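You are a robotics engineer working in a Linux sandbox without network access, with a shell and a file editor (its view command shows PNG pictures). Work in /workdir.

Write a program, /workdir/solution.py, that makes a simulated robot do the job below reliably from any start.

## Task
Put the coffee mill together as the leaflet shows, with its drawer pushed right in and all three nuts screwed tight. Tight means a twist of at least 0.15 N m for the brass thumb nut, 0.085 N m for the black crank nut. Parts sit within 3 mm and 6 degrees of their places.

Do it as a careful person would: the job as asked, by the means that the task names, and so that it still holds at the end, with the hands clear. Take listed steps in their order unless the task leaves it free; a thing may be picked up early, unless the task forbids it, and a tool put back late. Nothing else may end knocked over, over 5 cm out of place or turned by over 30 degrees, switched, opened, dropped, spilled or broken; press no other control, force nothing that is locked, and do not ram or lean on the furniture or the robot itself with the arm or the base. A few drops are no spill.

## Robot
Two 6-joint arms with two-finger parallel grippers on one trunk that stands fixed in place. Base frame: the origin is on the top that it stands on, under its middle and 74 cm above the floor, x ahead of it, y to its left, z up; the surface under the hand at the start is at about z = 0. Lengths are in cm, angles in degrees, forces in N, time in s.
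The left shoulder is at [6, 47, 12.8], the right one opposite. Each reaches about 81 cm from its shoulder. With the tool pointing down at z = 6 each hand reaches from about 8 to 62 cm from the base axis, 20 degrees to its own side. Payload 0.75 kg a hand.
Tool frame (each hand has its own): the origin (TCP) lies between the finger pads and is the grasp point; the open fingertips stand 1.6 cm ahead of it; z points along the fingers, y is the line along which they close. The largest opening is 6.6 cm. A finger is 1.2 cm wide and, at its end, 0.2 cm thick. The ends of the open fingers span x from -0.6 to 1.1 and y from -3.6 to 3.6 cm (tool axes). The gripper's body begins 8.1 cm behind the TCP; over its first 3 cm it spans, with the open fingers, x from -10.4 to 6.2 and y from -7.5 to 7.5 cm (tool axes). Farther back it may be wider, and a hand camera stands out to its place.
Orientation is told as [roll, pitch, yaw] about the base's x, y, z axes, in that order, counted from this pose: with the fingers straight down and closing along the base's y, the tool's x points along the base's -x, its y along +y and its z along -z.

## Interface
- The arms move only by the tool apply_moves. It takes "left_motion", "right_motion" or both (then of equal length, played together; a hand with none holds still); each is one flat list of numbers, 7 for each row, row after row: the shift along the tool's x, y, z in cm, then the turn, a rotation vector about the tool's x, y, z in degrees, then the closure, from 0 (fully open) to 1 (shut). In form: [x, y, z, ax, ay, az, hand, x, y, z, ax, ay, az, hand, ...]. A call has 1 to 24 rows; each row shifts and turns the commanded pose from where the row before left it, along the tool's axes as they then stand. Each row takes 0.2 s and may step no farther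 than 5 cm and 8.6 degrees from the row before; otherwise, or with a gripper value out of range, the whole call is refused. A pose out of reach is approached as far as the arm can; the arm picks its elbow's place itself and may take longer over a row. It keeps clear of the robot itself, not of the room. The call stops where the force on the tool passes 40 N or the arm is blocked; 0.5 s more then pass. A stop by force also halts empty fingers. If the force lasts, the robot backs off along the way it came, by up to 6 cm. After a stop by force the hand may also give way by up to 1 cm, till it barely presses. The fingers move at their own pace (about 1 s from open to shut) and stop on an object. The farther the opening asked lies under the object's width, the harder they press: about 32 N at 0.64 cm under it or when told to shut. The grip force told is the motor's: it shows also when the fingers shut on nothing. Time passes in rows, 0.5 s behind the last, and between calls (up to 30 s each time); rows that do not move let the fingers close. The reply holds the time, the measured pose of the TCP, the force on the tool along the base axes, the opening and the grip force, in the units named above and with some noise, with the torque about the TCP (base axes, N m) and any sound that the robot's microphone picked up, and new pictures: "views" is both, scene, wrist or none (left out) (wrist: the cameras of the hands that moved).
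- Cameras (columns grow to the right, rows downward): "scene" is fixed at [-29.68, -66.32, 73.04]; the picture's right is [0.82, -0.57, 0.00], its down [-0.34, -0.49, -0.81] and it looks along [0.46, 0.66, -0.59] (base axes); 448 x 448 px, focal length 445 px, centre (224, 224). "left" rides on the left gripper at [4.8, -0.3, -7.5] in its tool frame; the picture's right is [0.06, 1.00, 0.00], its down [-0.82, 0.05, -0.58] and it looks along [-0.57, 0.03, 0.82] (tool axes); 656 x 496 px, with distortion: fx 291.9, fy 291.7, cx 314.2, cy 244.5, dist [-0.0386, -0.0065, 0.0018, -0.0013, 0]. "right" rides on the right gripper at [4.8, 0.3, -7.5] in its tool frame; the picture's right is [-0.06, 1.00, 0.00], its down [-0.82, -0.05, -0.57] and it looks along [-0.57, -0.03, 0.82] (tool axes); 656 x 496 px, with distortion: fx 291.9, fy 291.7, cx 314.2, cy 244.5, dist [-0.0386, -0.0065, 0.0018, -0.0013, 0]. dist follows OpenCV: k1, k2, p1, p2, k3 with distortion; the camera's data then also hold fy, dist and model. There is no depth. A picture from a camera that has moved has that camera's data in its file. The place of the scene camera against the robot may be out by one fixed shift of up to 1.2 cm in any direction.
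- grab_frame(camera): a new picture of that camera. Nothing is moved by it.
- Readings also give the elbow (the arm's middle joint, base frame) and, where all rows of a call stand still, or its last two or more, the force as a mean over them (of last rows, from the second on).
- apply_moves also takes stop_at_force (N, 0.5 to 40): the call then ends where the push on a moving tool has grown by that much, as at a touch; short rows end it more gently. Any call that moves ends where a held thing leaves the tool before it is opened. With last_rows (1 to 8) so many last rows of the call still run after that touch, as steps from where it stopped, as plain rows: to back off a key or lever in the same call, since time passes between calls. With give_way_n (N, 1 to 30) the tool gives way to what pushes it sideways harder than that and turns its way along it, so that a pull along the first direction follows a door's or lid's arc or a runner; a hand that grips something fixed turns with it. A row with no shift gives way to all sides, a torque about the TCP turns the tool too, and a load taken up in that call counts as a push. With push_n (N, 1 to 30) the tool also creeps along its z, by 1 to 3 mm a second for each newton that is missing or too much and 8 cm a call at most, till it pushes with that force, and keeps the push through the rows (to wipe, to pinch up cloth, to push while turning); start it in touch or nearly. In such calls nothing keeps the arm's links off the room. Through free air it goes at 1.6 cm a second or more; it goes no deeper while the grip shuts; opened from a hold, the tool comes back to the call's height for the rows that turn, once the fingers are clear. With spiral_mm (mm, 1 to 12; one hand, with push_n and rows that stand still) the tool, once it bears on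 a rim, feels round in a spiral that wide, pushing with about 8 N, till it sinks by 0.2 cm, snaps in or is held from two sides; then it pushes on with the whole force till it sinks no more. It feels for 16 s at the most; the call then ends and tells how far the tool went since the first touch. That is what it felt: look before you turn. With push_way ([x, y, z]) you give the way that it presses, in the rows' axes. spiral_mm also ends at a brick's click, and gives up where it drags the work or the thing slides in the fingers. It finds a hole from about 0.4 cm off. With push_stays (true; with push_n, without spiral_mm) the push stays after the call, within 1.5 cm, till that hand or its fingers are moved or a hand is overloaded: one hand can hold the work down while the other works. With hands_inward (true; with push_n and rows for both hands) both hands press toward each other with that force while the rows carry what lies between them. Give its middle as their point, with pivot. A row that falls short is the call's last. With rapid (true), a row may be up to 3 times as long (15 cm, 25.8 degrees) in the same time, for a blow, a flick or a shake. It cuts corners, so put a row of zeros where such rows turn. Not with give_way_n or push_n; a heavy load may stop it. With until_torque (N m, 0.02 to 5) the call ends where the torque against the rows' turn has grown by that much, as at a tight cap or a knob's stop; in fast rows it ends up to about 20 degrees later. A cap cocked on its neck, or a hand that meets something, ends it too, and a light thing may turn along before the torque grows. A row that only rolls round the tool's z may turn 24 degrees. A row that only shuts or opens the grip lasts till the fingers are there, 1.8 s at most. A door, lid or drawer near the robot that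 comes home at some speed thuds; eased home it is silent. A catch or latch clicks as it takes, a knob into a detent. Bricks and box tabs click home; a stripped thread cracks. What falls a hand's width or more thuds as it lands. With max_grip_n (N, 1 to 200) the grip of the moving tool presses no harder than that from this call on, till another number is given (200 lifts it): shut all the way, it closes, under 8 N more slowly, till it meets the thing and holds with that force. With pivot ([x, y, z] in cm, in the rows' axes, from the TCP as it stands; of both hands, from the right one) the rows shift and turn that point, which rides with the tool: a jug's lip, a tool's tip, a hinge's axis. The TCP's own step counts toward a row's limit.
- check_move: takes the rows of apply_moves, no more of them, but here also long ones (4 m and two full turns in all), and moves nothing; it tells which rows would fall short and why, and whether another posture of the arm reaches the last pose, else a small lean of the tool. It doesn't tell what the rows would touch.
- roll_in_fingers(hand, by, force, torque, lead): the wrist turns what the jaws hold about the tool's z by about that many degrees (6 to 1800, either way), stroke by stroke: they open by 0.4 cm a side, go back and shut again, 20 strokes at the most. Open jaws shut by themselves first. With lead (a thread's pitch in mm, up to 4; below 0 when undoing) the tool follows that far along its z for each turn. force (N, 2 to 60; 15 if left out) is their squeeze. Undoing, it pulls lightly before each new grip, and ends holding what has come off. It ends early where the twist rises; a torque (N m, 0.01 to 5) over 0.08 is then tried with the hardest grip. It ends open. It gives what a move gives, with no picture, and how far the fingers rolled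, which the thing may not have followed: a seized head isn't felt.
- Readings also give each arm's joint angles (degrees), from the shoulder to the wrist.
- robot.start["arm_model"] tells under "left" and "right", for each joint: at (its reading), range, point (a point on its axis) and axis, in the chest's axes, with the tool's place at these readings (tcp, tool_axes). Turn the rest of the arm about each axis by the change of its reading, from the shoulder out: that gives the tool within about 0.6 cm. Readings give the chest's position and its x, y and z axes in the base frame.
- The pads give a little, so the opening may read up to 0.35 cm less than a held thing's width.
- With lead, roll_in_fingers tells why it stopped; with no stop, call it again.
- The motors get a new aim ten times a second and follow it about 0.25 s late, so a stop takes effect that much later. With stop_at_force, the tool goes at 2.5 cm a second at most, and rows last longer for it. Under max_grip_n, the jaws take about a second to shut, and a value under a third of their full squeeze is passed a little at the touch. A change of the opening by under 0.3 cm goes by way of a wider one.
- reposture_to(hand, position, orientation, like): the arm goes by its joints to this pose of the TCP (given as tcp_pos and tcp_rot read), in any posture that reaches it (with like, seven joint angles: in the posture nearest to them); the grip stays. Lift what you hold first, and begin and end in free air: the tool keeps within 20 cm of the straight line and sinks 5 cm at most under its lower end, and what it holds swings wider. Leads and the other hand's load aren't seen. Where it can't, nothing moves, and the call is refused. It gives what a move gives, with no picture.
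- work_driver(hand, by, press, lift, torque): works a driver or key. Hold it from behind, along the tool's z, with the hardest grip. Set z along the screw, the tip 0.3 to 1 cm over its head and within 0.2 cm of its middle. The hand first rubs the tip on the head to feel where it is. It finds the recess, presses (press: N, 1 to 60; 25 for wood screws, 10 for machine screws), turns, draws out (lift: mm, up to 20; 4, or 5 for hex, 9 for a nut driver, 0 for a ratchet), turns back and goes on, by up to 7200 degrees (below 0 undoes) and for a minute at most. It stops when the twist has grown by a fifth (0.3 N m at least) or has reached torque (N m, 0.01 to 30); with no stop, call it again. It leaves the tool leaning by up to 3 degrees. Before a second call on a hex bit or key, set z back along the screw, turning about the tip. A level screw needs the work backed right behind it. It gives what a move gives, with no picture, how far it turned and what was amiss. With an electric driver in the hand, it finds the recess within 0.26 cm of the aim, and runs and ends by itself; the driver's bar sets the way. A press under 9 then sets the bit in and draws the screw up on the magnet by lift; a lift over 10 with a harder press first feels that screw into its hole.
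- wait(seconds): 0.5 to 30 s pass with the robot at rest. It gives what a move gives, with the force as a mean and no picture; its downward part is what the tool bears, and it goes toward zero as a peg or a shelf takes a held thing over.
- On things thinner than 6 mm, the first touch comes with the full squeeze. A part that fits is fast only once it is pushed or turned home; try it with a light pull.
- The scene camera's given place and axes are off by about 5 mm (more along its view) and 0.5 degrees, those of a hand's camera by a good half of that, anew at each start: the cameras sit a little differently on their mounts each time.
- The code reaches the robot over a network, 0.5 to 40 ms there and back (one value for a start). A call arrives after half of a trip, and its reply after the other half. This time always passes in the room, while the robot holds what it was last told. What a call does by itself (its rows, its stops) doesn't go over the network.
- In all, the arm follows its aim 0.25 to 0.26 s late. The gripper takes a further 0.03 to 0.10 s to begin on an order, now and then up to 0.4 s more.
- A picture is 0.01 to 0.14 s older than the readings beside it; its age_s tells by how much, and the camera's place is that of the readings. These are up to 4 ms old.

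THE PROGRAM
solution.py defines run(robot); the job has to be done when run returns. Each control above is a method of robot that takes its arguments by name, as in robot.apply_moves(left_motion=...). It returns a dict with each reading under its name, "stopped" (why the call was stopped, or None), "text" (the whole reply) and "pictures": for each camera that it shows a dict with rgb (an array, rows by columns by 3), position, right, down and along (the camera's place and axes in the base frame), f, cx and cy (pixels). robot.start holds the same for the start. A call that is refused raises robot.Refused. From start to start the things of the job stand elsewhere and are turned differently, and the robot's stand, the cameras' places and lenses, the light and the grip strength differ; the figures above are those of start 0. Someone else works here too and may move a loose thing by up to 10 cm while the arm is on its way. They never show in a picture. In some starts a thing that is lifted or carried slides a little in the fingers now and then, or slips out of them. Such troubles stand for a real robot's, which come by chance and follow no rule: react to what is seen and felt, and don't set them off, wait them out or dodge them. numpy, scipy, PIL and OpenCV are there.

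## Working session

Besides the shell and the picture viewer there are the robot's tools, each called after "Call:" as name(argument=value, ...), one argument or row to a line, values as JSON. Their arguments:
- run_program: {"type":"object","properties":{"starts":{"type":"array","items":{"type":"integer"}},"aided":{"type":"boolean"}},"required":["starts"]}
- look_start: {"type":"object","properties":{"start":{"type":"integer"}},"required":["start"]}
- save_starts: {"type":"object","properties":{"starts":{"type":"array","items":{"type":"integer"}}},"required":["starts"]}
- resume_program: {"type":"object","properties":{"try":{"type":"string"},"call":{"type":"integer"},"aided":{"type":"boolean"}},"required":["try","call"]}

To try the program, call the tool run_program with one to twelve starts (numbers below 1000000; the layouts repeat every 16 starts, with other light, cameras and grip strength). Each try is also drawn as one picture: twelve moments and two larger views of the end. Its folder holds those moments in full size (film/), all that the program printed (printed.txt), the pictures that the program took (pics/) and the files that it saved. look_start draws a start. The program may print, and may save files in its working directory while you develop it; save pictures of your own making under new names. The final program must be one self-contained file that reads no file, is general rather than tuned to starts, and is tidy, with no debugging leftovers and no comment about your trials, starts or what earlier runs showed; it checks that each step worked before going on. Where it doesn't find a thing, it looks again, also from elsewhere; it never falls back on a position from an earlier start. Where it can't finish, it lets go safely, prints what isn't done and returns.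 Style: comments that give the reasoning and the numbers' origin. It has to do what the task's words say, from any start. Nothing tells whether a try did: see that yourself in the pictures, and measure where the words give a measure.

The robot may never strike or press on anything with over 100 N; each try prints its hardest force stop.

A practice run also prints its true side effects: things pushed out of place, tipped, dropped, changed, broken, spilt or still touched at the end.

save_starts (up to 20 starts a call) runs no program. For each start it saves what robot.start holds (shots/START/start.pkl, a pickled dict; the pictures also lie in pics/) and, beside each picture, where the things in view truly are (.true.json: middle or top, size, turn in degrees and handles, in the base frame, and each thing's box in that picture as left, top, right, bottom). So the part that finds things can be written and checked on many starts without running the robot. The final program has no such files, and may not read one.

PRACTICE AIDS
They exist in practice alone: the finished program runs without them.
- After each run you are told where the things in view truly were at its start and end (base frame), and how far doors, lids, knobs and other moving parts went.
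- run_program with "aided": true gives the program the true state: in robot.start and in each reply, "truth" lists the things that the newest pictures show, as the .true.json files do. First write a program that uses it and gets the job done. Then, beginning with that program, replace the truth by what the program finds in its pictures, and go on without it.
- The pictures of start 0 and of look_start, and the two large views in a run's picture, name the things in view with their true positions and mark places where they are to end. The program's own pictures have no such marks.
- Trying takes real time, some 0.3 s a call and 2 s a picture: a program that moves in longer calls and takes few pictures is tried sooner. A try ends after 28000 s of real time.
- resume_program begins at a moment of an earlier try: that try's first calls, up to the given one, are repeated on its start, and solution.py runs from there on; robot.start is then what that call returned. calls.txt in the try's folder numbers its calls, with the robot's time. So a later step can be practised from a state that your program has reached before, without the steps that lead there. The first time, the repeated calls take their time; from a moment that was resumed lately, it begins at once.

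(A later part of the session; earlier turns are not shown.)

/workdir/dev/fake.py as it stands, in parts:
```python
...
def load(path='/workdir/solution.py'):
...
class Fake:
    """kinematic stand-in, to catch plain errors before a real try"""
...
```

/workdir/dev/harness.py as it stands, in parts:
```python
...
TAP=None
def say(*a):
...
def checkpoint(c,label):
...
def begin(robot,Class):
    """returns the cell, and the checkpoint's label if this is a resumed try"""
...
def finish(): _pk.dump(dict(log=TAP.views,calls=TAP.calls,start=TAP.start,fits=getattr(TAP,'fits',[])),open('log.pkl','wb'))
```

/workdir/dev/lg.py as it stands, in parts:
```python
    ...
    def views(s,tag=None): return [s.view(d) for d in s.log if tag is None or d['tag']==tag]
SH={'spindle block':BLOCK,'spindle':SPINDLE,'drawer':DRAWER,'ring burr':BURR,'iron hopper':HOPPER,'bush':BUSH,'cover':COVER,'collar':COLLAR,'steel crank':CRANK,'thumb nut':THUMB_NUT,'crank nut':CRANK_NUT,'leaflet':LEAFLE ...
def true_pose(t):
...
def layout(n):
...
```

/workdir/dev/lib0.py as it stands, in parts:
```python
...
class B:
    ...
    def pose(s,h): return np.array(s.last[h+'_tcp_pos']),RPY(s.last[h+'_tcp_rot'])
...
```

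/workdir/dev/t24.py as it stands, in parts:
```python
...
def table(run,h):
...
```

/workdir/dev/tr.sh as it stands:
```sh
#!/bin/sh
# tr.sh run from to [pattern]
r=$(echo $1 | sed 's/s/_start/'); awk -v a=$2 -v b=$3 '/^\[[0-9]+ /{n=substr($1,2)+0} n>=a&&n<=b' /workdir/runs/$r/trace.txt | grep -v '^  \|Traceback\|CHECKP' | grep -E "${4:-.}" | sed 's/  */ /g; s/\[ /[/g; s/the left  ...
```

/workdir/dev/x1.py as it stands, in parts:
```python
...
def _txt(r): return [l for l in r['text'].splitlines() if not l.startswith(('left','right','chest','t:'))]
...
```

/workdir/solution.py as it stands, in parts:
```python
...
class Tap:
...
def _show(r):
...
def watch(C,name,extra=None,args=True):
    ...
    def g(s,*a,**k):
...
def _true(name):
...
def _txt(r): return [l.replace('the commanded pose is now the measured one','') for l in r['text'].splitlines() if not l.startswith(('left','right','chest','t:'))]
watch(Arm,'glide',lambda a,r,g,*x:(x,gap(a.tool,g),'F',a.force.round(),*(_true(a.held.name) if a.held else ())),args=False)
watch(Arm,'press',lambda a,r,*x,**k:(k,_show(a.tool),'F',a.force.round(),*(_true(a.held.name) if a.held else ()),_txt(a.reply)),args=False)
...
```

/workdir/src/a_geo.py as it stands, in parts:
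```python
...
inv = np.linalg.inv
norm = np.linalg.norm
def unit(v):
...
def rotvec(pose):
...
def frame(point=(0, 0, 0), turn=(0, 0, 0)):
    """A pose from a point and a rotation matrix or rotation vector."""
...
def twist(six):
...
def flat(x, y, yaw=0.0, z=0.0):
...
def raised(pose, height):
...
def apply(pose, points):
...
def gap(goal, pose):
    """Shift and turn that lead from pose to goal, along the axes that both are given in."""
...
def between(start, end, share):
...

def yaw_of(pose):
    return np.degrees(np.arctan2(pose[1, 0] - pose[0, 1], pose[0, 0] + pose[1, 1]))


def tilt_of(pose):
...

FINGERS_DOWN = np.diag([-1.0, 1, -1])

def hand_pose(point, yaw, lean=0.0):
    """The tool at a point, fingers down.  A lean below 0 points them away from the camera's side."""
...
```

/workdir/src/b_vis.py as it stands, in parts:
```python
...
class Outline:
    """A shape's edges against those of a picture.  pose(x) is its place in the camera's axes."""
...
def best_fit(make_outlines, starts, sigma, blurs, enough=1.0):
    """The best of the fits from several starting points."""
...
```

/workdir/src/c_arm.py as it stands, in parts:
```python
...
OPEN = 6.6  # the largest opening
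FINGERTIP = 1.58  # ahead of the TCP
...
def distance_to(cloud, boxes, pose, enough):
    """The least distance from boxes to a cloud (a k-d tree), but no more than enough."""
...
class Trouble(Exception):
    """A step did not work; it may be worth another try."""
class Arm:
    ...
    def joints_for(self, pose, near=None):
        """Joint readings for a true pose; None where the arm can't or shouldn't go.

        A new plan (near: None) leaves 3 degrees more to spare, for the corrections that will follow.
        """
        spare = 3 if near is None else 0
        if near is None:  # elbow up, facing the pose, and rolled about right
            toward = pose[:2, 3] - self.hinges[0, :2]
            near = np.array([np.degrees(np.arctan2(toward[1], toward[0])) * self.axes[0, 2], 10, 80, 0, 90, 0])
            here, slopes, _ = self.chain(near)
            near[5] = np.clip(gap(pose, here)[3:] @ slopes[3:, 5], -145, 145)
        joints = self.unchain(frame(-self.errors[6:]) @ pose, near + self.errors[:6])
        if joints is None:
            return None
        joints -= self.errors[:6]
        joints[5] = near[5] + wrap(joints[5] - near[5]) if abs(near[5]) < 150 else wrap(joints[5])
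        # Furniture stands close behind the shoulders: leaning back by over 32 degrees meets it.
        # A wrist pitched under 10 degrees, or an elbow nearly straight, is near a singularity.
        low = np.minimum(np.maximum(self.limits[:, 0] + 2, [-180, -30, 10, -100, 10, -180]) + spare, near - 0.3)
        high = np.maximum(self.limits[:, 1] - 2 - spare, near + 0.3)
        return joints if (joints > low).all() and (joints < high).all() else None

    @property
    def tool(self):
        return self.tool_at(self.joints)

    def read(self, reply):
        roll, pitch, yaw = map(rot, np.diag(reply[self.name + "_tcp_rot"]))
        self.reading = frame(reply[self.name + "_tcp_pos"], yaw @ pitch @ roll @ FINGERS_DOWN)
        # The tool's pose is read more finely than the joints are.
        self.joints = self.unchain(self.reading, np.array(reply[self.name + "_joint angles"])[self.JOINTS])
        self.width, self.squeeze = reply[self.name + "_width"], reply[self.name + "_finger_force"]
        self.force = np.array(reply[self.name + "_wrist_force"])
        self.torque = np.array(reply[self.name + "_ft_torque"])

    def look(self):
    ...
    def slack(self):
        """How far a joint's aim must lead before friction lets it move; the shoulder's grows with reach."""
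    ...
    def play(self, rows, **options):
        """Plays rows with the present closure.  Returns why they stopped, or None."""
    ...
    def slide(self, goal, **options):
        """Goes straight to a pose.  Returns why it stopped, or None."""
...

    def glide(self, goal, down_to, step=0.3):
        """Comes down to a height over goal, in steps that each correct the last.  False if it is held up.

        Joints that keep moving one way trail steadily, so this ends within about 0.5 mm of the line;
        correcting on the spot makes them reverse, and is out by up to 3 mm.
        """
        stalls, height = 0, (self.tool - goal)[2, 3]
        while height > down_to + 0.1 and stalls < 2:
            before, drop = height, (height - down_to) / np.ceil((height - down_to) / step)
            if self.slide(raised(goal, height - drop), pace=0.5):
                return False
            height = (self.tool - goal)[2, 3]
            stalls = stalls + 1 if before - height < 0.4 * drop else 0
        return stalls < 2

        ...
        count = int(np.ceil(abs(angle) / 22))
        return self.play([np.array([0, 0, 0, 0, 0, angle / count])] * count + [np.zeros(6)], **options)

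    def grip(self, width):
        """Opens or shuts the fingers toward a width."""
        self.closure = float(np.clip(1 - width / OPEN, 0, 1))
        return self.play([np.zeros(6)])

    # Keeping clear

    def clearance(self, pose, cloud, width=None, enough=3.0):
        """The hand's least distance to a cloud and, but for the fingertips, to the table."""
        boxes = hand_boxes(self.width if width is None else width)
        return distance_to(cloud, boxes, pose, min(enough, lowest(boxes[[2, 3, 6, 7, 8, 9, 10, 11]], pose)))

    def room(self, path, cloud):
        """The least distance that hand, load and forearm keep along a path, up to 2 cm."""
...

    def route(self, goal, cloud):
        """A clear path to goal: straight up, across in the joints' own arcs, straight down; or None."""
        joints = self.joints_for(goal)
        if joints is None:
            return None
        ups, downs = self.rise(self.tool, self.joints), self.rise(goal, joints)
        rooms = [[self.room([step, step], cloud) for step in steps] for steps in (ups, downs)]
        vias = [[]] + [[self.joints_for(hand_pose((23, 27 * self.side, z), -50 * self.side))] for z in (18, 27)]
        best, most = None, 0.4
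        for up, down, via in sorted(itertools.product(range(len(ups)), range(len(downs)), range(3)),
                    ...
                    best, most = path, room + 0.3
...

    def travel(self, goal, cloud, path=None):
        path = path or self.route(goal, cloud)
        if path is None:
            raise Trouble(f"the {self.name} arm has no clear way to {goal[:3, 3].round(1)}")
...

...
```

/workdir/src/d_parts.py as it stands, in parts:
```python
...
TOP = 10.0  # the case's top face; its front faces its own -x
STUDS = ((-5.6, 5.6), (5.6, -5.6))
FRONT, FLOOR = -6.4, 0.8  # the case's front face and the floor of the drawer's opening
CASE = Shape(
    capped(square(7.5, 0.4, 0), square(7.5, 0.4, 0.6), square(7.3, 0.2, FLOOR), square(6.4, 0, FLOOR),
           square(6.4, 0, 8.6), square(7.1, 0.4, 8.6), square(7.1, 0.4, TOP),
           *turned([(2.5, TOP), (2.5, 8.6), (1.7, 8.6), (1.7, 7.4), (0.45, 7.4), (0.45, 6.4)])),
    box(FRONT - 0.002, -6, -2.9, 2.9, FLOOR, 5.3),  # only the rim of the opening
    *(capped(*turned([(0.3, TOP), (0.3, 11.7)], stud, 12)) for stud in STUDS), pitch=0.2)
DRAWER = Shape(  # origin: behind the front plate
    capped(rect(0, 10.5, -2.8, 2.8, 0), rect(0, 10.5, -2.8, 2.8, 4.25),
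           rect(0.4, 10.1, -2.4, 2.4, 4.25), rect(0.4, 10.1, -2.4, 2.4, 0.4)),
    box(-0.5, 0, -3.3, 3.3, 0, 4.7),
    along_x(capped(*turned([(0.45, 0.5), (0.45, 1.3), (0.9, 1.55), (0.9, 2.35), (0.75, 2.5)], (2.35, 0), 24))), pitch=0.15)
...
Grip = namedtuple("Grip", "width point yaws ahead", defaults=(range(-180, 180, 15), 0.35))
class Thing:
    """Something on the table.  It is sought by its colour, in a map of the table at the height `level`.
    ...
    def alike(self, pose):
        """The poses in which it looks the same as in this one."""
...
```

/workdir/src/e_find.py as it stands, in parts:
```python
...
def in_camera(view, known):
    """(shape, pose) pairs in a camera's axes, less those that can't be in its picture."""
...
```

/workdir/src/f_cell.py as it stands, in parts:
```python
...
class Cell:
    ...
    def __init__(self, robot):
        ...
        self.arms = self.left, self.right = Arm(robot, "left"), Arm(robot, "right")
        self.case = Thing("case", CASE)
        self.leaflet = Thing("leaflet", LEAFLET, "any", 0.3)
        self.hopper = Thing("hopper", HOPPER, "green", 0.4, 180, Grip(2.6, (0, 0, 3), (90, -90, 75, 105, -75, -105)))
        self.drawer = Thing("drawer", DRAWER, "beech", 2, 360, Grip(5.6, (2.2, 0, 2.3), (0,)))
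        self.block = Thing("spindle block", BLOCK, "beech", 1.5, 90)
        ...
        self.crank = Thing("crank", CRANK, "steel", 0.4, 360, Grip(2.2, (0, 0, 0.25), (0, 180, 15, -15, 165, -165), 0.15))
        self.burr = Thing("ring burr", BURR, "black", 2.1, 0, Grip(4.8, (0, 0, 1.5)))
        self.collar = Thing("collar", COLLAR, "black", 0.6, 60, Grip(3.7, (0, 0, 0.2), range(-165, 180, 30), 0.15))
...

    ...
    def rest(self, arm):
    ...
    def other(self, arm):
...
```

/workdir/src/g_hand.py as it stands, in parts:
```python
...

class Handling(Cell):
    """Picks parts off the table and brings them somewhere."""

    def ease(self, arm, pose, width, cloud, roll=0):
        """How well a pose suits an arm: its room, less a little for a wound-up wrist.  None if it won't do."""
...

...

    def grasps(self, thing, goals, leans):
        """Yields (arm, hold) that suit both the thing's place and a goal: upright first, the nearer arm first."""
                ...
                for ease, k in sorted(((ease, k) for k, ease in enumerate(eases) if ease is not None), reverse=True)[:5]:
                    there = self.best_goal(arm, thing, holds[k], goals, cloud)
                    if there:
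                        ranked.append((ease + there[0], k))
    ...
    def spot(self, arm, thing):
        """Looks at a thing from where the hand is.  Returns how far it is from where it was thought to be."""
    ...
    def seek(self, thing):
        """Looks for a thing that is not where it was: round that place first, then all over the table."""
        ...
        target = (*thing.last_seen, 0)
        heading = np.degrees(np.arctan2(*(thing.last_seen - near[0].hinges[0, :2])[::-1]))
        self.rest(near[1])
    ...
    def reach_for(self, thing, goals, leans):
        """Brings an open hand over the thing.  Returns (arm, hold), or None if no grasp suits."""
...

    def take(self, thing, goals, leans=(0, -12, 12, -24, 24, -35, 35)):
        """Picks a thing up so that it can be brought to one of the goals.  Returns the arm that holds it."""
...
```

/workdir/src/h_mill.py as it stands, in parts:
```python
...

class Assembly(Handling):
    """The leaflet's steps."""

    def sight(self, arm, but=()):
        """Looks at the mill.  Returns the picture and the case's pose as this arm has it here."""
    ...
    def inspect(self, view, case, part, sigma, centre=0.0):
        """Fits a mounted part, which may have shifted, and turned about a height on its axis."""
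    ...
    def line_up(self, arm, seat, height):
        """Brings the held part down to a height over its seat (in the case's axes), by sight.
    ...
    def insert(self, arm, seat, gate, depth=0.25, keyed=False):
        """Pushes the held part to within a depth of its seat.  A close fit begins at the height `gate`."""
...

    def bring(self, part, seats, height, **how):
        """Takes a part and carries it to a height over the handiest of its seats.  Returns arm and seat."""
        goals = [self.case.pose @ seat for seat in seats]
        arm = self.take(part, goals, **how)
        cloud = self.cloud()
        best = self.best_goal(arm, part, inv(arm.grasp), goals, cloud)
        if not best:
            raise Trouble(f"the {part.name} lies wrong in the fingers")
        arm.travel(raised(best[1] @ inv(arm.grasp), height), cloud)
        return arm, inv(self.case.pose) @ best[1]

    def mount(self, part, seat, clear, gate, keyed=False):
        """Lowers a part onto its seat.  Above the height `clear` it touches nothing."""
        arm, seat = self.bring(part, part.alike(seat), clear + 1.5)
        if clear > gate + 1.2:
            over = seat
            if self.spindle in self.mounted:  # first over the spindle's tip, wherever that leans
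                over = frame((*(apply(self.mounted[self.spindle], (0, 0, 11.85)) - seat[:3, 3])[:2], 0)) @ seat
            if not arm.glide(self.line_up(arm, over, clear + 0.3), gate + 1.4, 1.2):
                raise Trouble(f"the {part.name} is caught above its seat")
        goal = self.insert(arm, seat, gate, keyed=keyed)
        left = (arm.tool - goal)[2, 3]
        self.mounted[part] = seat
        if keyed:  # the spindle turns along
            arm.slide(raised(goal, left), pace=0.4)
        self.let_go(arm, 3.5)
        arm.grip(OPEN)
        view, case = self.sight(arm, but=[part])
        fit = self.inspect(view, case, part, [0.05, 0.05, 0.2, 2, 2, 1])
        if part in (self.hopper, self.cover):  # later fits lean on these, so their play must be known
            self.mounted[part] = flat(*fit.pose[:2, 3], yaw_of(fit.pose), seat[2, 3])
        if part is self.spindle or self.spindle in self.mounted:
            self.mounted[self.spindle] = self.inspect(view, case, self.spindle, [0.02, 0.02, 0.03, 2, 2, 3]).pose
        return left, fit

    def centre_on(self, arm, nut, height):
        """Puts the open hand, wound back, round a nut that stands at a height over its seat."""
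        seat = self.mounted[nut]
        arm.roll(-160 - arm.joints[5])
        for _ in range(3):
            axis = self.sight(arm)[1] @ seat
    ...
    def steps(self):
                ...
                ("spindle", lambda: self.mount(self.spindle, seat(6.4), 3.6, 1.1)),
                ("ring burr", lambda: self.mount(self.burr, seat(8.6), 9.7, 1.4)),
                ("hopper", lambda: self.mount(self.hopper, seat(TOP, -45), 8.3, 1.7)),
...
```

```bash
cd /workdir; W=230 dev/tr.sh 018s6 560 800 'STROKE|TWIST|DONE|inspect|glide|press' | tail -32; cat dev/t24.py
```

```text
[567 722] glide -> True (0.7,) [-0.02 0.1 0.61 0.08 0.04 0.08] F [-1. -3. 2.]
[570 727] STROKE [-0.04 0.01 0.48] 1.970 159.875 [-0.02 -0.05 0.01] [0. 4. 0.] [] TRUE [18.3, 1.8] y95 t1 z17.8 TRUE [18.3, 1.9] y-148 t1 z6.3 TRUE [18.2, 1.9] y-90 t0 z0.0
[575 737] STROKE [0.03 0.06 0.68] 2.060 159.102 [-0.3 0.02 0.02] [4. 14. 6.] [] TRUE [18.3, 1.8] y136 t1 z17.7 TRUE [18.3, 1.9] y-24 t1 z6.3 TRUE [18.2, 1.9] y-90 t0 z0.0
[580 748] STROKE [-0.03 -0.01 0.66] 2.080 160.119 [-0.28 0.19 0.02] [1. 5. 1.] [] TRUE [18.3, 1.8] y176 t1 z17.7 TRUE [18.2, 1.9] y135 t1 z6.3 TRUE [18.2, 1.9] y-90 t0 z0.0
[585 759] STROKE [-0.01 0.06 0.58] 2.060 160.056 [-0.19 0.06 0. ] [0. 4. 2.] [] TRUE [18.3, 1.9] y-143 t1 z17.7 TRUE [18.2, 1.9] y-174 t1 z6.3 TRUE [18.2, 1.9] y-90 t0 z0.0
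[590 770] STROKE [0.01 -0.01 0.5 ] 2.080 159.647 [0.31 -0.09 0.01] [-2. -9. -0.] [] TRUE [18.3, 1.8] y-101 t1 z17.6 TRUE [18.2, 1.9] y45 t1 z6.3 TRUE [18.2, 1.9] y-90 t0 z0.0
[595 780] STROKE [-0.01 0.08 0.43] 2.060 159.392 [-0.35 0. 0.03] [2. 7. 5.] [] TRUE [18.3, 1.9] y-60 t0 z17.6 TRUE [18.2, 1.9] y-160 t0 z6.3 TRUE [18.2, 1.9] y-90 t0 z0.0
[600 792] STROKE [-0.01 0.03 0.4 ] 1.990 159.459 [-0.37 0.17 0.07] [3. 12. 7.] [] TRUE [18.3, 1.9] y-17 t0 z17.6 TRUE [18.3, 1.9] y20 t0 z6.3 TRUE [18.2, 1.9] y-90 t0 z0.0
[605 803] STROKE [0.03 0.01 0.36] 2.010 159.675 [-0.24 0.02 0.03] [3. 5. 2.] [] TRUE [18.3, 1.9] y23 t1 z17.5 TRUE [18.3, 1.9] y-142 t1 z6.3 TRUE [18.2, 1.9] y-90 t0 z0.0
[610 814] STROKE [0.06 0.08 0.17] 1.940 159.636 [0.33 -0.08 0.04] [-1. -5. -0.] [] TRUE [18.3, 1.9] y64 t1 z17.5 TRUE [18.3, 1.9] y115 t1 z6.3 TRUE [18.2, 1.9] y-90 t0 z0.0
[615 824] STROKE [0.02 0.1 0.17] 1.980 159.858 [-0.33 0.04 0.04] [2. 4. 3.] [] TRUE [18.3, 1.9] y104 t1 z17.4 TRUE [18.2, 1.9] y-109 t1 z6.3 TRUE [18.2, 1.9] y-90 t0 z0.0
[620 835] STROKE [0.04 0.09 0.05] 1.980 159.405 [-0.22 -0.14 0. ] [0. 2. 1.] [] TRUE [18.3, 1.8] y145 t1 z17.4 TRUE [18.3, 1.9] y40 t1 z6.3 TRUE [18.2, 1.9] y-90 t0 z0.0
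[625 846] STROKE [0.04 0.11 -0.03] 1.980 159.543 [0.33 -0.3 -0.01] [-2. -5. 0.] [] TRUE [18.3, 1.9] y-174 t1 z17.3 TRUE [18.2, 1.9] y-75 t1 z6.3 TRUE [18.2, 1.9] y-90 t0 z0.0
[630 857] STROKE [0.01 0.01 -0.13] 1.970 159.501 [0.16 -0.23 0.02] [-3. -13. -1.] [] TRUE [18.3, 1.8] y-132 t1 z17.3 TRUE [18.2, 1.9] y115 t1 z6.3 TRUE [18.2, 1.9] y-90 t0 z0.0
[635 867] STROKE [0.02 0.17 -0.1 ] 1.950 159.348 [-0.1 -0.03 0.05] [2. 7. 4.] [] TRUE [18.3, 1.9] y-90 t1 z17.2 TRUE [18.3, 1.9] y7 t1 z6.3 TRUE [18.2, 1.9] y-90 t0 z0.0
[641 876] inspect -> fit 0.60/72 [0.02 0.03 0.06 -0.22 0.06 0.17] crank nut (-0.03 0.01 17.14 y105.2 t0.2) TRUE [18.3, 1.9] y-90 t0 z17.2
[641 876] DONE crank nut fit 0.60/72 [0.02 0.03 0.06 -0.22 0.06 0.17] cpu 62
from lg import *
def table(run,h):
    L=Log(run); a=L.arms[h]; out=[]; prev=None
    for n,name,tag,k,o in L.calls:
        if h+'_tcp_pos' not in o: continue
        a.read(o); q=a.joints; J=a.chain(q)[1]
        P,_,pl=a.chain(q); ax=J[3:].T; tau=np.r_[(np.cross(ax[:3],(pl[4] if sys.argv[1]=="w" else P[:3,3])-pl[:3])@a.force)/100,ax[3:]@a.torque]
        if prev is not None and h+'_motion' in k and set(k)=={h+'_motion'} and not o['stopped']:
            R=np.reshape(k[h+'_motion'],(-1,7)); T=a.chain(prev[0])[0]; qq=prev[0]
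            for r in R: T=T@twist(r); qq=a.unchain(T,qq)
            out.append(np.r_[n,qq-prev[0],q-prev[0],tau,prev[1],norm(a.reading[:2,3]-a.hinges[0,:2]),q])
        prev=q,tau
    return np.array(out)
if __name__=='__main__':
  for run,h in (('014_start0','left'),('015_start0','left'),('014_start0','right'),('013_start1','left'),('013_start2','left'),('013_start4','left'),('013_start1','right'),('013_start2','right'),('013_start4','right')):
    t=table(run,h); da,dq,tau,t0=t[:,1:7],t[:,7:13],t[:,13:19],t[:,19:25]; small=np.abs(da).max(1)<2.5
    print(run,h,len(t),small.sum())
    if small.sum()>8:
        k=[np.polyfit((da-dq)[small,j],(tau-t0)[small,j],1)[0] for j in range(6)]; print(' k',np.array(k),'res deg',np.array([np.std((tau-t0)[small,j]/k[j]-(da-dq)[small,j]) for j in range(6)]))
    for sg in (1,-1): print('  slip',sg,np.array([np.median(tau[sg*dq[:,j]>.3,j]) if (sg*dq[:,j]>.3).any() else 0 for j in range(6)]),np.array([np.std(tau[sg*dq[:,j]>.3,j]) if (sg*dq[:,j]>.3).any() else 0 for j in range(6)]))
```

```bash
cd /workdir; cp -r src tmp/src_ctx4; python - <<'E'
import re
def sub(f,a,b,n=1):
    s=open(f).read(); assert s.count(a)>=1,(f,a); open(f,'w').write(s.replace(a,b,n))
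f='src/c_arm.py'
sub(f,'''        # A wrist pitched under 10 degrees, or an elbow nearly straight, is near a singularity.
        low = np.minimum(np.maximum(self.limits[:, 0] + 2, [-180, -30, 10, -100, 10, -180]) + spare, near - 0.3)
        high = np.maximum(self.limits[:, 1] - 2 - spare, near + 0.3)
        return joints if (joints > low).all() and (joints < high).all() else None
''','''        # An elbow or a wrist within 10 degrees of straight is near a singularity.
        low = np.maximum(self.limits[:, 0] + 2, [-180, -30, 10, -100, 10 if near[4] > 0 else -180, -180])
        high = np.minimum(self.limits[:, 1] - 2, [180, 180, 180, 100, 180 if near[4] > 0 else -10, 180])
        fits = (joints > np.minimum(low + spare, near - 0.3)) & (joints < np.maximum(high - spare, near + 0.3))
        return joints if fits.all() else None
''')
s=open(f).read()
a=s.index('    def glide(self'); b=s.index('    # Keeping clear')
s=s[:a]+'''    def glide(self, goal, until, step=0.3, back=UP):
        """Nears goal along a line, till a distance is left, in steps that each correct the last.

        Joints that keep moving one way trail steadily, so this ends within about 0.5 mm of the line;
        correcting on the spot makes them reverse, and is out by up to 3 mm.  False if it is held up.
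        """
        stalls, left = 0, (self.tool - goal)[:3, 3] @ back
        while left > until + 0.1 and stalls < 2:
            before, stride = left, (left - until) / np.ceil((left - until) / step)
            if self.slide(frame(back * (left - stride)) @ goal, pace=0.5):
                return False
            left = (self.tool - goal)[:3, 3] @ back
            stalls = stalls + 1 if before - left < 0.4 * stride else 0
        return stalls < 2

    def press(self, force, distance=0.0, turn=0.0, **options):
        """Creeps down, for about a distance at most, till it pushes with a force; it may turn its load meanwhile."""
        tool, joints = self.tool, self.joints
        down = inv(tool)[:3, :3] @ -UP
        rows = [np.zeros(6)] * int(np.clip(4 + distance / 0.2, 4, 24))  # it creeps about 0.2 cm in a row
        if turn:
            axis = frame((tool @ self.grasp)[:3, 3])
            rows = [gap(inv(tool) @ axis @ flat(0, 0, turn / 22) @ inv(axis) @ tool, np.eye(4))] * 22 + rows[:2]
        self.play(rows, push_n=force, push_way=down.tolist(), **options)
        self.lead = np.zeros(6) if self.reply["stopped"] else self.slack() * np.clip((self.joints - joints) / 0.3, -1, 1)

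    def roll(self, angle, advance=0.0, **options):
        """Turns the last joint alone, after a small advance along the fingers.  Returns why it stopped, or None."""
        count = max(1, int(np.ceil(abs(angle) / 22)))
        rows = [np.array([0, 0, advance, 0, 0, 0])] * bool(advance) + [np.array([0, 0, 0, 0, 0, angle / count])] * count
        return self.play(rows + [np.zeros(6)], **options)

    def grip(self, width, force=200):
        """Opens or shuts the fingers toward a width.  A force of 200 sets no limit."""
        self.closure = float(np.clip(1 - width / OPEN, 0, 1))
        return self.play([np.zeros(6)], max_grip_n=force)

'''+s[b:]
s=s.replace('''    def route(self, goal, cloud):''','''    def route(self, goal, cloud, near=None):''').replace('''        joints = self.joints_for(goal)
        if joints is None:
            return None
        ups,''','''        joints = self.joints_for(goal, near)
        if joints is None:
            return None
        ups,''')
s=s.replace('''    def travel(self, goal, cloud, path=None):
        path = path or self.route(goal, cloud)
''','''    def travel(self, goal, cloud, path=None, near=None):
        path = path or self.route(goal, cloud, near)
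''')
open(f,'w').write(s)
sub('src/a_geo.py','''FINGERS_DOWN = np.diag''','''UP = np.array([0.0, 0, 1])
FINGERS_DOWN = np.diag''')
sub('src/a_geo.py','''def yaw_of(pose):''','''def bearing(start, end):
    return np.degrees(np.arctan2(end[1] - start[1], end[0] - start[0]))


def yaw_of(pose):''')
sub(f,'''            toward = pose[:2, 3] - self.hinges[0, :2]
            near = np.array([np.degrees(np.arctan2(toward[1], toward[0])) * self.axes[0, 2], 10, 80, 0, 90, 0])
''','''            near = np.array([bearing(self.hinges[0], pose[:2, 3]) * self.axes[0, 2], 10, 80, 0, 90, 0])
''')
sub('src/g_hand.py','''heading = np.degrees(np.arctan2(*(thing.last_seen - near[0].hinges[0, :2])[::-1]))''','heading = bearing(near[0].hinges[0], thing.last_seen)')
sub('src/f_cell.py','Grip(5.6, (2.2, 0, 2.3), (0,))','Grip(5.6, (2.8, 0, 2.3), (0,))')
sub('src/f_cell.py','Grip(4.8, (0, 0, 1.5))','Grip(4.8, (0, 0, 1.1))')
sub('src/f_cell.py','self.case = Thing("case", CASE)','''# The case is too wide for the hand, which pinches the wood between its bore and an edge of its top.
        self.case = Thing("case", CASE, period=90, grip=Grip(4.65, (0, 4.8, TOP - 1), (0, 180)))''')
E
python - <<'E'
import pickle
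D=pickle.load(open('/workdir/runs/018_start1/log.pkl','rb'))
print(D['start']['arm_model']['left']['axis'], D['start']['arm_model']['left']['at'])
E
```

```text
[[0.0, 0.0, -1.0], [0.0027, 1.0, 0.0], [0.0, 0.0, 0.0], [0.0027, 1.0, 0.0], [-0.9742, 0.0026, -0.2258], [0.0024, 1.0, 0.0013], [0.0151, -0.0013, 0.9999]] [0.15, -2.28, 0.0, 79.23, -0.07, 103.92, 0.12]
```

```bash
cd /workdir; python - <<'E'
def sub(f,a,b,n=1):
    s=open(f).read(); assert s.count(a)>=1,(f,a); open(f,'w').write(s.replace(a,b,n))
f='src/c_arm.py'
sub(f,'''        down = inv(tool)[:3, :3] @ -UP
''','''        down = inv(self.reading)[:3, :3] @ -UP
''')
sub(f,'''            axis = frame((tool @ self.grasp)[:3, 3])
            rows = [gap(inv(tool) @ axis @ flat(0, 0, turn / 22) @ inv(axis) @ tool, np.eye(4))] * 22 + rows[:2]
''','''            axis, path = frame((tool @ self.grasp)[:3, 3]), [joints]
            for angle in np.linspace(0, turn, 23)[1:]:
                step = self.joints_for(axis @ flat(0, 0, angle) @ inv(axis) @ tool, path[-1])
                path.append(path[-1] if step is None else step)
            rows = self.rows(path) + rows[:2]
''')
sub(f,'''    def read(self, reply):''','''    @property
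    def wound(self):
        """The last joint's angle, counted about the tool's z: the way that tightens a nut."""
        return self.joints[5] * np.sign(self.axes[5] @ self.zero_tool[:3, 2])

    def read(self, reply):''')

f='src/g_hand.py'
s=open(f).read()
a=s.index('    def ease(self'); b=s.index('    def grasps(self')
s=s[:a]+'''    def ease(self, arm, pose, width, cloud):
        """How well a pose suits an arm: its room, less a little for a wound-up wrist.  None if it won't do."""
        joints = arm.joints_for(pose)
        if joints is None or arm.joints_for(raised(pose, 3.5)) is None:
            return None
        room = arm.clearance(pose, cloud, min(width, OPEN), enough=1.5)
        return room - abs(joints[5]) / 150 if room > 0.25 else None

    def best_goal(self, arm, thing, hold, goals, cloud):
        """(ease, goal) for the goal that is easiest to reach with the thing held so; None if none will do."""
        eases = [(self.ease(arm, raised(goal @ hold, 1.5), thing.grip.width + 1, cloud), goal) for goal in goals]
        return max((entry for entry in eases if entry[0] is not None), key=lambda entry: entry[0], default=None)

'''+s[b:]
a=s.index('    def take(self')
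s=s[:a]+'''    def take(self, thing, goals, leans=LEANS):
        """Picks a thing up so that it can be brought to one of the goals.  Returns the arm that holds it."""
        for _ in range(8):
            if thing.pose is None:
                self.seek(thing)
            reached = self.reach_for(thing, goals, leans)
            if not reached and goals:  # it lies awkwardly: take it anyhow and stand it somewhere handier
                self.put_down(self.take(thing, []))
                continue
            if not reached:
                break
            arm, hold = reached
            height, before = (arm.tool - thing.pose @ hold)[2, 3], thing.pose
            if self.spot(arm, thing) > 1:
                continue
            if thing.period in (30, 60):  # keep the hand's heading, to within the part's own pattern
                hold = flat(0, 0, 30 * np.round(yaw_of(inv(thing.pose) @ before) / 30)) @ hold
            arm.slide(raised(thing.pose @ hold, height))
            arm.closure = max(0.0, 1 - (thing.grip.width + 1.8) / OPEN)
            if not arm.glide(thing.pose @ hold, 1.1, 1.5) or self.spot(arm, thing) > 0.6 or not arm.glide(thing.pose @ hold, 0):
                arm.slide(raised(arm.tool, height))
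                continue
            arm.grip(0)
            arm.held, arm.grasp = thing, inv(arm.tool) @ thing.pose
            arm.grasp[1, 3] -= apply(arm.grasp, thing.grip.point)[1]  # the jaws draw it to their middle
            if abs(arm.width - thing.grip.width) > 0.5:
                self.let_go(arm, height)
                continue
            thing.pose = None
            arm.slide(raised(arm.tool, 2.5), pace=0.3)
            self.check_load(arm, arm.look())
            return arm
        raise Trouble(f"the {thing.name} could not be picked up")

    def put_down(self, arm):
        """Stands the held part on a free spot in the middle of the arm's side of the table."""
        thing, cloud = arm.held, self.cloud()
        size = norm(thing.shape.corners[:, :2], axis=1).max()
        spots = np.array([(x, y * arm.side, 2) for x in range(8, 34, 2) for y in range(12, 38, 2)])
        merit = np.minimum(cloud.query(spots)[0] - size, 4) - 0.1 * norm(spots - (19, 22 * arm.side, 2), axis=1)
        places = [[flat(x, y, yaw) for yaw in range(0, 360, 30)] for x, y, _ in spots[np.argsort(-merit)[:12]]]
        if thing is self.spindle:  # it only stands in its block
            places = [thing.alike(raised(self.block.pose, 0.7))]
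        for goals in places:
            best = self.best_goal(arm, thing, inv(arm.grasp), goals, cloud)
            path = best and arm.route(raised(best[1] @ inv(arm.grasp), 3), cloud)
            if path:
                arm.travel(None, cloud, path)
                self.check_load(arm, arm.look())
                arm.glide(best[1] @ inv(arm.grasp), 0.3, 0.6)
                arm.press(2, 0.3)
                thing.pose = best[1]
                self.let_go(arm, thing.shape.bounds[1, 2] - thing.grip.point[2] + 1.5)
                return
        raise Trouble(f"there is no room to put the {thing.name} down")

    def check_hold(self, arm):
        """Raises Trouble if the held part has slipped out: the fingers then shut farther than its width."""
        thing = arm.held
        if arm.width < thing.grip.width - 0.6:
            arm.held, thing.last_seen = None, arm.tool[:2, 3]
            raise Trouble(f"the {thing.name} has left the fingers")

    def check_load(self, arm, view):
        """Finds how the held part lies in the fingers now."""
        self.check_hold(arm)
        thing = arm.held
        middle = frame((thing.grip.ahead, 0, FINGERTIP - 0.4))
        hiding = in_camera(view, [(CASE, self.case.pose)]) if thing is self.drawer else ()

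        def grasp(x):
            return middle @ twist(x) @ inv(middle) @ arm.grasp

        def fitted(sigma, blurs, starts):
            return best_fit(lambda: [Outline(view, thing.shape, lambda x: inv(arm.mount) @ grasp(x), hiding)],
                            starts, sigma, blurs, 0.75)

        fit = fitted([0.1, 0.05, 0.05, 0.5, 1, 2], (3, 2, 1.5, 1, 0.8), [np.zeros(6)])
        if fit.score < 0.7:  # it can slide along the pads and turn about the line between them
            slips = [np.array([x, 0, z, 0, tip, 0]) for x, z, tip in
                     ((0, 0, 0), (0, 0.3, 0), (0.3, 0, 0), (-0.3, 0, 0), (0, 0, 10), (0, 0, -10))]
            slips[1] = np.array([0, 0, 0.3, 0, 0, 0])
            wide = fitted([0.4, 0.05, 0.4, 1, 12, 6], (9, 6, 4, 2, 1, 0.8), slips)
            fit = wide if wide.score > fit.score + 0.08 else fit
        arm.grasp = grasp(fit.x)
        return fit

    def let_go(self, arm, rise, play=1.4):
        """Opens the fingers by some play and lifts them off the part."""
        arm.grip(arm.width + play)
        arm.held = None
        arm.slide(raised(arm.tool, rise), pace=0.4)
'''
s=s.replace("            slips[1] = np.array([0, 0, 0.3, 0, 0, 0])\n","")
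s=s.replace('''class Handling(Cell):''','''LEANS = (0, -12, 12, -24, 24, -35, 35)  # of the hand, in the order in which they are tried


class Handling(Cell):''')
s=s.replace('''                    there = self.best_goal(arm, thing, holds[k], goals, cloud)
''','''                    there = self.best_goal(arm, thing, holds[k], goals, cloud) if goals else (0,)
''')
open(f,'w').write(s)

f='src/h_mill.py'
s=open(f).read()
a=s.index('    def bring(self')
s=s[:a]+'''    def bring(self, part, seats, height, **how):
        """Takes a part and carries it to a height over the handiest of its seats.  Returns arm and seat."""
        goals = [self.case.pose @ seat for seat in seats]
        arm = next((arm for arm in self.arms if arm.held is part), None) or self.take(part, goals, **how)
        cloud = self.cloud()
        best = self.best_goal(arm, part, inv(arm.grasp), goals, cloud)
        if not best:
            self.put_down(arm)
            raise Trouble(f"the {part.name} lay wrong in the fingers")
        arm.travel(raised(best[1] @ inv(arm.grasp), height), cloud)
        return arm, inv(self.case.pose) @ best[1]

    def mount(self, part, seat, clear, gate, depth=0.25, keyed=False):
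        """Lowers a part onto its seat.  Above the height `clear` it touches nothing."""
        arm, seat = self.bring(part, part.alike(seat), clear + 1.5)
        if clear > gate + 1.2:
            over = seat
            if self.spindle in self.mounted:  # first over the spindle's tip, wherever that leans
                over = frame((*(apply(self.mounted[self.spindle], (0, 0, 11.85)) - seat[:3, 3])[:2], 0)) @ seat
            if not arm.glide(self.line_up(arm, over, clear + 0.3), gate + 1.4, 1.2):
                raise Trouble(f"the {part.name} is caught above its seat")
        goal = self.insert(arm, seat, gate, depth, keyed)
        left = (arm.tool - goal)[2, 3]
        self.mounted[part] = seat
        if keyed:  # the spindle turns along
            arm.slide(raised(goal, left), pace=0.4)
        self.let_go(arm, 3.5)
        arm.grip(OPEN)
        view, case = self.sight(arm, but=[part])
        fit = self.inspect(view, case, part, [0.05, 0.05, 0.2, 2, 2, 1])
        if part in (self.hopper, self.cover):  # later fits lean on these, so their play must be known
            self.mounted[part] = flat(*fit.pose[:2, 3], yaw_of(fit.pose), seat[2, 3])
        if part is self.spindle or self.spindle in self.mounted:
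            self.mounted[self.spindle] = self.inspect(view, case, self.spindle, [0.02, 0.02, 0.03, 2, 2, 3]).pose
        return left, fit

    # The drawer

    def move_case(self, goal):
        """Draws the case over the table to a pose."""
        for _ in range(3):
            off = gap(goal, self.case.pose)
            if norm(off[:2]) < 0.7 and abs(off[5]) < 2.5:
                return
            arm, cloud = self.left, self.cloud(but=[self.case])
            holds = [side @ self.case.hold(yaw) for side in self.case.alike(np.eye(4)) for yaw in self.case.grip.yaws]
            eases = [[self.ease(arm, pose @ hold, OPEN, cloud) for pose in (self.case.pose, goal)] for hold in holds]
            ranked = sorted((-min(pair), k) for k, pair in enumerate(eases) if None not in pair)
            if not ranked:
                raise Trouble("no hand can move the case")
            hold = holds[ranked[0][1]]
            self.rest(self.other(arm))
            arm.closure = 0.0
            arm.travel(raised(self.case.pose @ hold, 4), self.cloud())
            case = self.sight(arm)[1]
            arm.slide(raised(case @ hold, 3))
            if not arm.glide(case @ hold, 0, 0.6):
                raise Trouble("the fingers don't get into the case's bore")
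            arm.grip(0)
            if abs(arm.width - self.case.grip.width) < 0.5:
                arm.slide(goal @ inv(self.case.pose) @ arm.tool, pace=0.25)
                self.case.pose = goal
            self.let_go(arm, 4)
            self.sight(arm)

    def drawer_at(self, distance):
        """The drawer's pose in the case's axes when it is a distance from home."""
        return flat(FRONT - distance, 0, 0, FLOOR)

    def room_for_drawer(self):
        """The case's nearest pose in which the drawer can be offered to it: the mast stands close before its front."""
        here, others = self.case.pose, self.cloud(but=[self.case])
        without_drawer = self.cloud(but=[self.case, self.drawer])
        least = min(0.8, distance_to(others, CASE.bounds[None], here, 1))
        moves = itertools.product(range(-2, 8), range(-6, 7), range(-50, 51, 4))
        try:
            for dx, dy, turn in sorted(moves, key=lambda move: norm(np.divide(move, (4, 4, 25)))):
                self.case.pose = frame((dx, dy, 0)) @ here @ flat(0, 0, turn)
                offered = self.case.pose @ self.drawer_at(OFFERED)
                if (distance_to(without_drawer, DRAWER.bounds[None], offered, 2) >= 1.5
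                        and all(distance_to(others, CASE.bounds[None], between(here, self.case.pose, share), 1) >= least
                                for share in (1, 0.7, 0.4))
                        and any(arm.route(raised(offered @ hold, 1), self.cloud(but=[self.drawer]))
                                for arm, hold in self.grasps(self.drawer, [offered], DRAWER_LEANS))):
                    return self.case.pose
        finally:
            self.case.pose = here
        raise Trouble("there is no room to put the drawer in")

    def enter_drawer(self, arm):
        """Rests the held drawer's far end on the ledge before the opening, and slides it well in."""
        length = DRAWER.bounds[1, 0]
        dipped = frame((length, 0, -0.05), (0, 1.5, 0)) @ frame((-length, 0, 0))  # so that the far end finds the floor
        for aside in (0, 0, 0.1, -0.1, 0.2, -0.2):  # the opening leaves it about 0.1 cm a side
            for _ in range(3):
                case = self.sight(arm)[1]
                back, slope = -case[:3, 0], unit(case[:3, 2] * 0.5 - case[:3, 0])
                ledge = case @ self.drawer_at(length + 0.35) @ frame((0, aside, 0)) @ dipped @ inv(arm.grasp)
                off = gap(frame(1.6 * slope) @ ledge, arm.tool)
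                arm.slide(frame(1.6 * slope) @ ledge)
                if norm(off[:3]) < 0.5 and norm(off[3:]) < 1.5:
                    break
            arm.glide(ledge, 0, back=slope)
            arm.glide(frame(-1.5 * back) @ ledge, 0, back=back)
            case = self.sight(arm)[1]
            drawer = inv(case) @ arm.tool @ arm.grasp
            say("ENTER", drawer[:3, 3], rotvec(drawer), *_true("drawer"), *_true("case"))
            if drawer[0, 3] + length > FRONT + 0.6:  # else it has only pushed the case along
                arm.glide(case @ self.drawer_at(3.5) @ inv(arm.grasp), 0, 0.8, back)
                return
            arm.slide(frame(1.6 * slope) @ ledge, pace=0.4)
        raise Trouble("the drawer does not go in")

    def drawer_gap(self, arm):
        """Looks how far the drawer is from home."""
        view, case = self.sight(arm)
        fit = self.inspect(view, case, self.drawer, [1, 0.05, 0.05, 0.3, 0.5, 0.5])
        self.mounted[self.drawer] = self.drawer_at(FRONT - fit.pose[0, 3])
        return FRONT - fit.pose[0, 3]

    def push_drawer(self, arm):
        """Eases the drawer home with shut fingers on its knob, till the case itself gives way a little."""
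        tip = hand_pose((DRAWER.bounds[0, 0], 0, 2.2), 0, -18) @ frame((0.2, 0, -FINGERTIP))
        for _ in range(4):
            left = self.drawer_gap(arm)
            if left < 0.12:
                return
            case, back = self.case.pose, -self.case.pose[:3, 0]
            arm.grip(0)
            arm.travel(case @ self.drawer_at(left + 1.3) @ tip, self.cloud())
            goal = self.sight(arm)[1] @ self.drawer_at(-0.3) @ tip
            arm.glide(goal, 1, 1, back)
            arm.glide(goal, 0, 0.3, back)
            arm.slide(frame(2 * back + 2 * UP) @ arm.tool)
            arm.grip(OPEN)
        raise Trouble("the drawer does not go right in")

    def fit_drawer(self):
        """Turns the case clear of the mast, puts the drawer in, and puts the case back."""
        if self.case_home is None:  # a little toward the middle, so that both arms reach all of it
            self.case_home = frame((0, -np.clip(self.case.pose[1, 3], -2, 2), 0)) @ self.case.pose
        if self.drawer not in self.mounted:
            if not any(arm.held for arm in self.arms):
                if self.drawer.pose is None:
                    self.seek(self.drawer)
                self.move_case(self.room_for_drawer())
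            arm, _ = self.bring(self.drawer, [self.drawer_at(OFFERED)], 1, leans=DRAWER_LEANS)
            self.enter_drawer(arm)
            self.mounted[self.drawer] = self.drawer_at(FRONT - (inv(self.sight(arm)[1]) @ arm.tool @ arm.grasp)[0, 3])
            self.let_go(arm, 3.5)
            self.push_drawer(arm)
        self.move_case(self.case_home)

    # The nuts

    def hold_crank(self):
        """Forks the right hand round the crank's knob, lying nearly level to stay under the other hand's sweep."""
        arm = self.right
        knob = apply(self.case.pose @ self.mounted[self.crank], (6.24, 0, 2.2))
        heading = bearing(arm.hinges[0], knob)
        fork = hand_pose(knob, heading, -75) @ frame((-0.35, 0, 0.5 - FINGERTIP))
        self.rest(self.left)
        arm.closure = 0.0
        arm.travel(raised(fork, 3), self.cloud(), near=np.array([heading * arm.axes[0, 2], 0, 130, 0, -25, 0]))
        if not arm.glide(fork, 0, 1):
            raise Trouble("the hand does not get at the crank's knob")
        say("FORK", arm.joints, gap(arm.tool, fork), *_true("crank"))
        arm.look()
        arm.grip(0, 5)
        width = arm.width
        arm.grip(width + 0.5)
        say("FORKED", width, *_true("crank"), *_true("case"))
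        if abs(width - 1.85) > 0.5:
            raise Trouble("the crank's knob is not between the fingers")

    def centre_on(self, arm, nut, height):
        """Puts the open hand, wound back, round a nut at a height over its seat.  Returns its pose for the seat."""
        seat = self.mounted[nut]
        above = raised(self.case.pose @ seat @ nut.hold(0), height + 2.5)
        arm.closure = 1 - (nut.grip.width + 1.2) / OPEN
        if norm((arm.tool - above)[:2, 3]) > 1:
            arm.travel(hand_pose(above[:3, 3], bearing(arm.hinges[0], above[:2, 3])), self.cloud())
        else:
            arm.slide(hand_pose(above[:3, 3], yaw_of(arm.tool @ frame(turn=FINGERS_DOWN))))
        arm.roll(-STROKE - arm.wound)
        for _ in range(3):
            axis = self.sight(arm)[1] @ seat
            goal = axis @ nut.hold(yaw_of(inv(axis) @ arm.tool @ frame(turn=FINGERS_DOWN)))
            arm.slide(raised(goal, height + 1.8))
            arm.glide(goal, height)
            if norm((arm.tool - goal)[:2, 3]) < 0.1:
                break
        return goal

    def twist_home(self, arm, torque):
        """Turns on with the full grip in small steps, as only a resting wrist reads its torque well.  True if tight."""
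        arm.grip(0)
        start, twists = arm.wound, [0.0]
        while arm.wound < STROKE + 8 and (arm.wound < start + 25 or twists[-1] > 0.4 * torque):
            arm.roll(2.5 if twists[-1] < torque else 0.5)
            twists.append(arm.torque[2])
            say("  TWIST", arm.wound, arm.torque[2], *_true(self._nut), *_true("case"), _txt(arm.reply))
            if min(twists[-2:]) > torque:  # two readings, since each scatters by 0.02 N m
                return True
        return False

    def tighten(self, arm, nut, start, torque):
        """Runs a nut down its thread, whose pitch is 0.1 cm, from the height `start`, and twists it tight."""
        goal, height = self.centre_on(arm, nut, start - 0.2), start - 0.2
        for _ in range(16):
            arm.grip(0, 10)  # a light grip slips at the seat, where the wrist overshoots its stop
            off = (arm.tool - goal)[:3, 3]
            if abs(arm.width - nut.grip.width) > 0.35 or abs(off[2] - height) > 0.3 or norm(off[:2]) > 0.5:
                say("DRIFT", off, height, arm.width)
                arm.grip(nut.grip.width + 1.2)
                goal = self.centre_on(arm, nut, height)
                continue
            advance = 0.08 * (height > 0)
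            height -= advance
            stopped = arm.roll(STROKE - arm.wound, advance, until_torque=0.07)
            say("STROKE", (arm.tool - goal)[:3, 3], height, arm.width, arm.wound, arm.torque, arm.force.round(), _txt(arm.reply), *_true(nut.name), *_true("spindle"), *_true("case"))
            if (stopped or arm.torque[2] > 0.1) and self.twist_home(arm, torque):
                return
            arm.grip(nut.grip.width + 0.9)
            arm.roll(-STROKE - arm.wound)
        raise Trouble(f"the {nut.name} does not get tight")

    def screw_on(self, nut, seat, gate, torque, start=0.7):
        """Sets a nut on its stud, whose thread takes it at the height `start`, and turns it till it is tight."""
        self._nut = nut.name
        if nut not in self.mounted:
            arm, seat = self.bring(nut, nut.alike(seat), gate + 1.5)
            self.insert(arm, seat, gate, start + 0.2)
            self.mounted[nut] = seat
            self.let_go(arm, 2.5, 1.2)
        if nut is self.crank_nut:  # the spindle would turn along
            self.hold_crank()
            arm = self.left
        else:
            arm = min(self.arms, key=lambda arm: norm(arm.hinges[0] - (self.case.pose @ seat)[:3, 3]))
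            self.rest(self.other(arm))
        self.tighten(arm, nut, start, torque)
        self.let_go(arm, 3.5)
        view, case = self.sight(arm)
        fit = self.inspect(view, case, nut, [0.04, 0.04, 0.4, 1, 1, 2])
        if nut is self.crank_nut:
            self.rest(self.left)
            self.let_go(self.right, 3.5, 3)
            self.rest(self.right)
        return fit

    def steps(self):
        def seat(z, yaw=-90):
            return flat(0, 0, yaw, z)

        return [("survey", self.survey),
                ("drawer", self.fit_drawer),
                ("spindle", lambda: self.mount(self.spindle, seat(6.4), 3.6, 1.1)),
                ("ring burr", lambda: self.mount(self.burr, seat(8.6), 9.7, 1.4, 0.8)),
                ("hopper", lambda: self.mount(self.hopper, seat(TOP, -45), 8.3, 1.7)),
                ("first thumb nut", lambda: self.screw_on(self.thumb_nuts[0], flat(*STUDS[0], 0, 10.42), 1.3, 0.24)),
                ("second thumb nut", lambda: self.screw_on(self.thumb_nuts[1], flat(*STUDS[1], 0, 10.42), 1.3, 0.24)),
                ("bush", lambda: self.mount(self.bush, seat(13.2), 5.1, 4.1)),
                ("cover", lambda: self.mount(self.cover, seat(14), 4.3, 1.2)),
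                ("collar", lambda: self.mount(self.collar, seat(15.25), 3, 2, keyed=True)),
                ("crank", lambda: self.mount(self.crank, seat(16.15), 2.1, 1.1, keyed=True)),
                ("crank nut", lambda: self.screw_on(self.crank_nut, seat(17.08), 1.2, 0.15))]

    def recover(self):
        """After trouble: frees the hands of all but a load, and finds the mill again."""
        for arm in self.arms:
            if arm.held:
                arm.grip(0)
                try:
                    self.check_hold(arm)
                except Trouble as trouble:
                    print(trouble)
            if not arm.held:
                self.let_go(arm, 2)
                self.rest(arm)


'''
s=s.replace('''class Assembly(Handling):
    """The leaflet's steps."""
''','''OFFERED = 12.3  # from home: the drawer's far end then clears the case's overhanging top by 1 cm
DRAWER_LEANS = (-15, -8, 0)  # leaning shows the hand's camera the opening
STROKE = 160  # the wrist rolls 175 degrees either way


class Assembly(Handling):
    """The leaflet's steps."""

    case_home = None
''')
open(f,'w').write(s)
E
cat > dev/main.py <<'E'
def run(robot):
    cfg=_js.load(open('/workdir/tmp/dev.json')); c,label=begin(robot,Assembly); TAP.fits=[]; TAP.cell=c; t0=_tm.process_time()
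    steps=c.steps(); names=[n for n,_ in steps]
    try:
        for name,f in steps[names.index(label)+1 if label else 0:]:
            if name in cfg.get('skip',()): continue
            TAP.tag=name
            for attempt in range(cfg.get('tries',4)):
                try:
                    if attempt: c.recover()
                    r=f(); break
                except (Trouble,robot.Refused) as e:
                    say('TROUBLE',repr(e),_tb.format_exc().splitlines()[-4:-1:2]); print('TROUBLE',name,str(e)[:80],end='; ')
            else: print('GAVE UP',name); break
            say('DONE',name,_show(r),'cpu %.0f'%(_tm.process_time()-t0)); print(name,'%.0f'%TAP.t,end='; '); checkpoint(c,name)
            if name==cfg.get('until'): break
    except Exception as e:
        say(_tb.format_exc()); print('FAILED',TAP.tag,repr(e)[:150])
    finally: finish()
E
cat >> dev/harness.py <<'E'
watch(Assembly,'room_for_drawer',lambda s,r:(_show(s.case.pose),))
watch(Assembly,'move_case',lambda s,r,g:(_show(s.case.pose),*_true('case')))
watch(Assembly,'drawer_gap',lambda s,r,a:(*_true('drawer'),*_true('case')))
watch(Assembly,'put_down')
E
sed -i "s/^watch(Arm,'glide',lambda a,r,g,\*x:(x,/watch(Arm,'glide',lambda a,r,g,*x,**k:(x[:2],/" dev/harness.py
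cat > dev/t26.py <<'E'
"""offline feasibility of drawer, fork and grasps over all layouts"""
from lg import *
import time
for n in map(int,sys.argv[1:]):
    r=fake.Fake(S,n); c=Assembly(r); T=layout(n); c.surveyed=True; nuts=list(c.thumb_nuts)
    key={'spindle block':c.block,'spindle':c.spindle,'drawer':c.drawer,'ring burr':c.burr,'iron hopper':c.hopper,'bush':c.bush,'cover':c.cover,'collar':c.collar,'steel crank':c.crank,'crank nut':c.crank_nut,'leaflet':c.leaflet,'case':c.case}
    for k,p in T:
        t=key.get(k) or (nuts.pop(0) if nuts else None)
        if t: t.pose=p
    for a in c.arms: c.rest(a)
    t0=time.time()
    try: g=c.room_for_drawer()
    except Exception as e: print(n,'FAIL',repr(e),[t.name for t in c.loose if t.pose is None]); continue
    here=c.case.pose; c.case.pose=g; G=next(c.grasps(c.drawer,[g@c.drawer_at(OFFERED)],DRAWER_LEANS))
    print(n,'case',here[:2,3],'move',gap(g,here)[[0,1,5]],'drawer',c.drawer.pose[:2,3],'%.0f'%yaw_of(c.drawer.pose),G[0].name,'lean %.0f'%(180-tilt_of(G[1])),'%.1fs'%(time.time()-t0))
E
cd dev; python t26.py 0 1 2 3 4 5 6 7 8 9 10 11 12 13 14 15
```

```text
0 FAIL TypeError("'NoneType' object is not subscriptable") ['spindle block']
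1 FAIL TypeError("'NoneType' object is not subscriptable") ['spindle block', 'ring burr']
2 case [18.5 -3. ] move [  2.   1. -34.] drawer [ 8.52 11.55] 5 left lean 15 1.6s
3 case [18.5  2. ] move [  1.   2. -18.] drawer [-1.5  19.97] -1 left lean 15 0.9s
4 FAIL TypeError("'NoneType' object is not subscriptable") ['spindle block']
5 FAIL TypeError("'NoneType' object is not subscriptable") []
6 FAIL TypeError("'NoneType' object is not subscriptable") ['spindle block', 'spindle']
7 FAIL TypeError("'NoneType' object is not subscriptable") ['spindle block']
8 FAIL TypeError("'NoneType' object is not subscriptable") ['spindle block']
9 case [18.5 -3. ] move [  1.   3. -30.] drawer [-0.8  12.13] 1 left lean 15 1.6s
10 case [18.5  2. ] move [  1.   2. -18.] drawer [ 5.87 19.16] -11 left lean 15 0.9s
11 FAIL TypeError("'NoneType' object is not subscriptable") ['spindle block']
12 FAIL TypeError("'NoneType' object is not subscriptable") ['spindle block']
13 case [18.5  2. ] move [  2.   2. -22.] drawer [ 6.31 17.42] 4 left lean 15 1.0s
14 FAIL TypeError("'NoneType' object is not subscriptable") ['spindle block', 'crank nut', 'thumb nut']
15 FAIL TypeError("'NoneType' object is not subscriptable") ['spindle block']
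```

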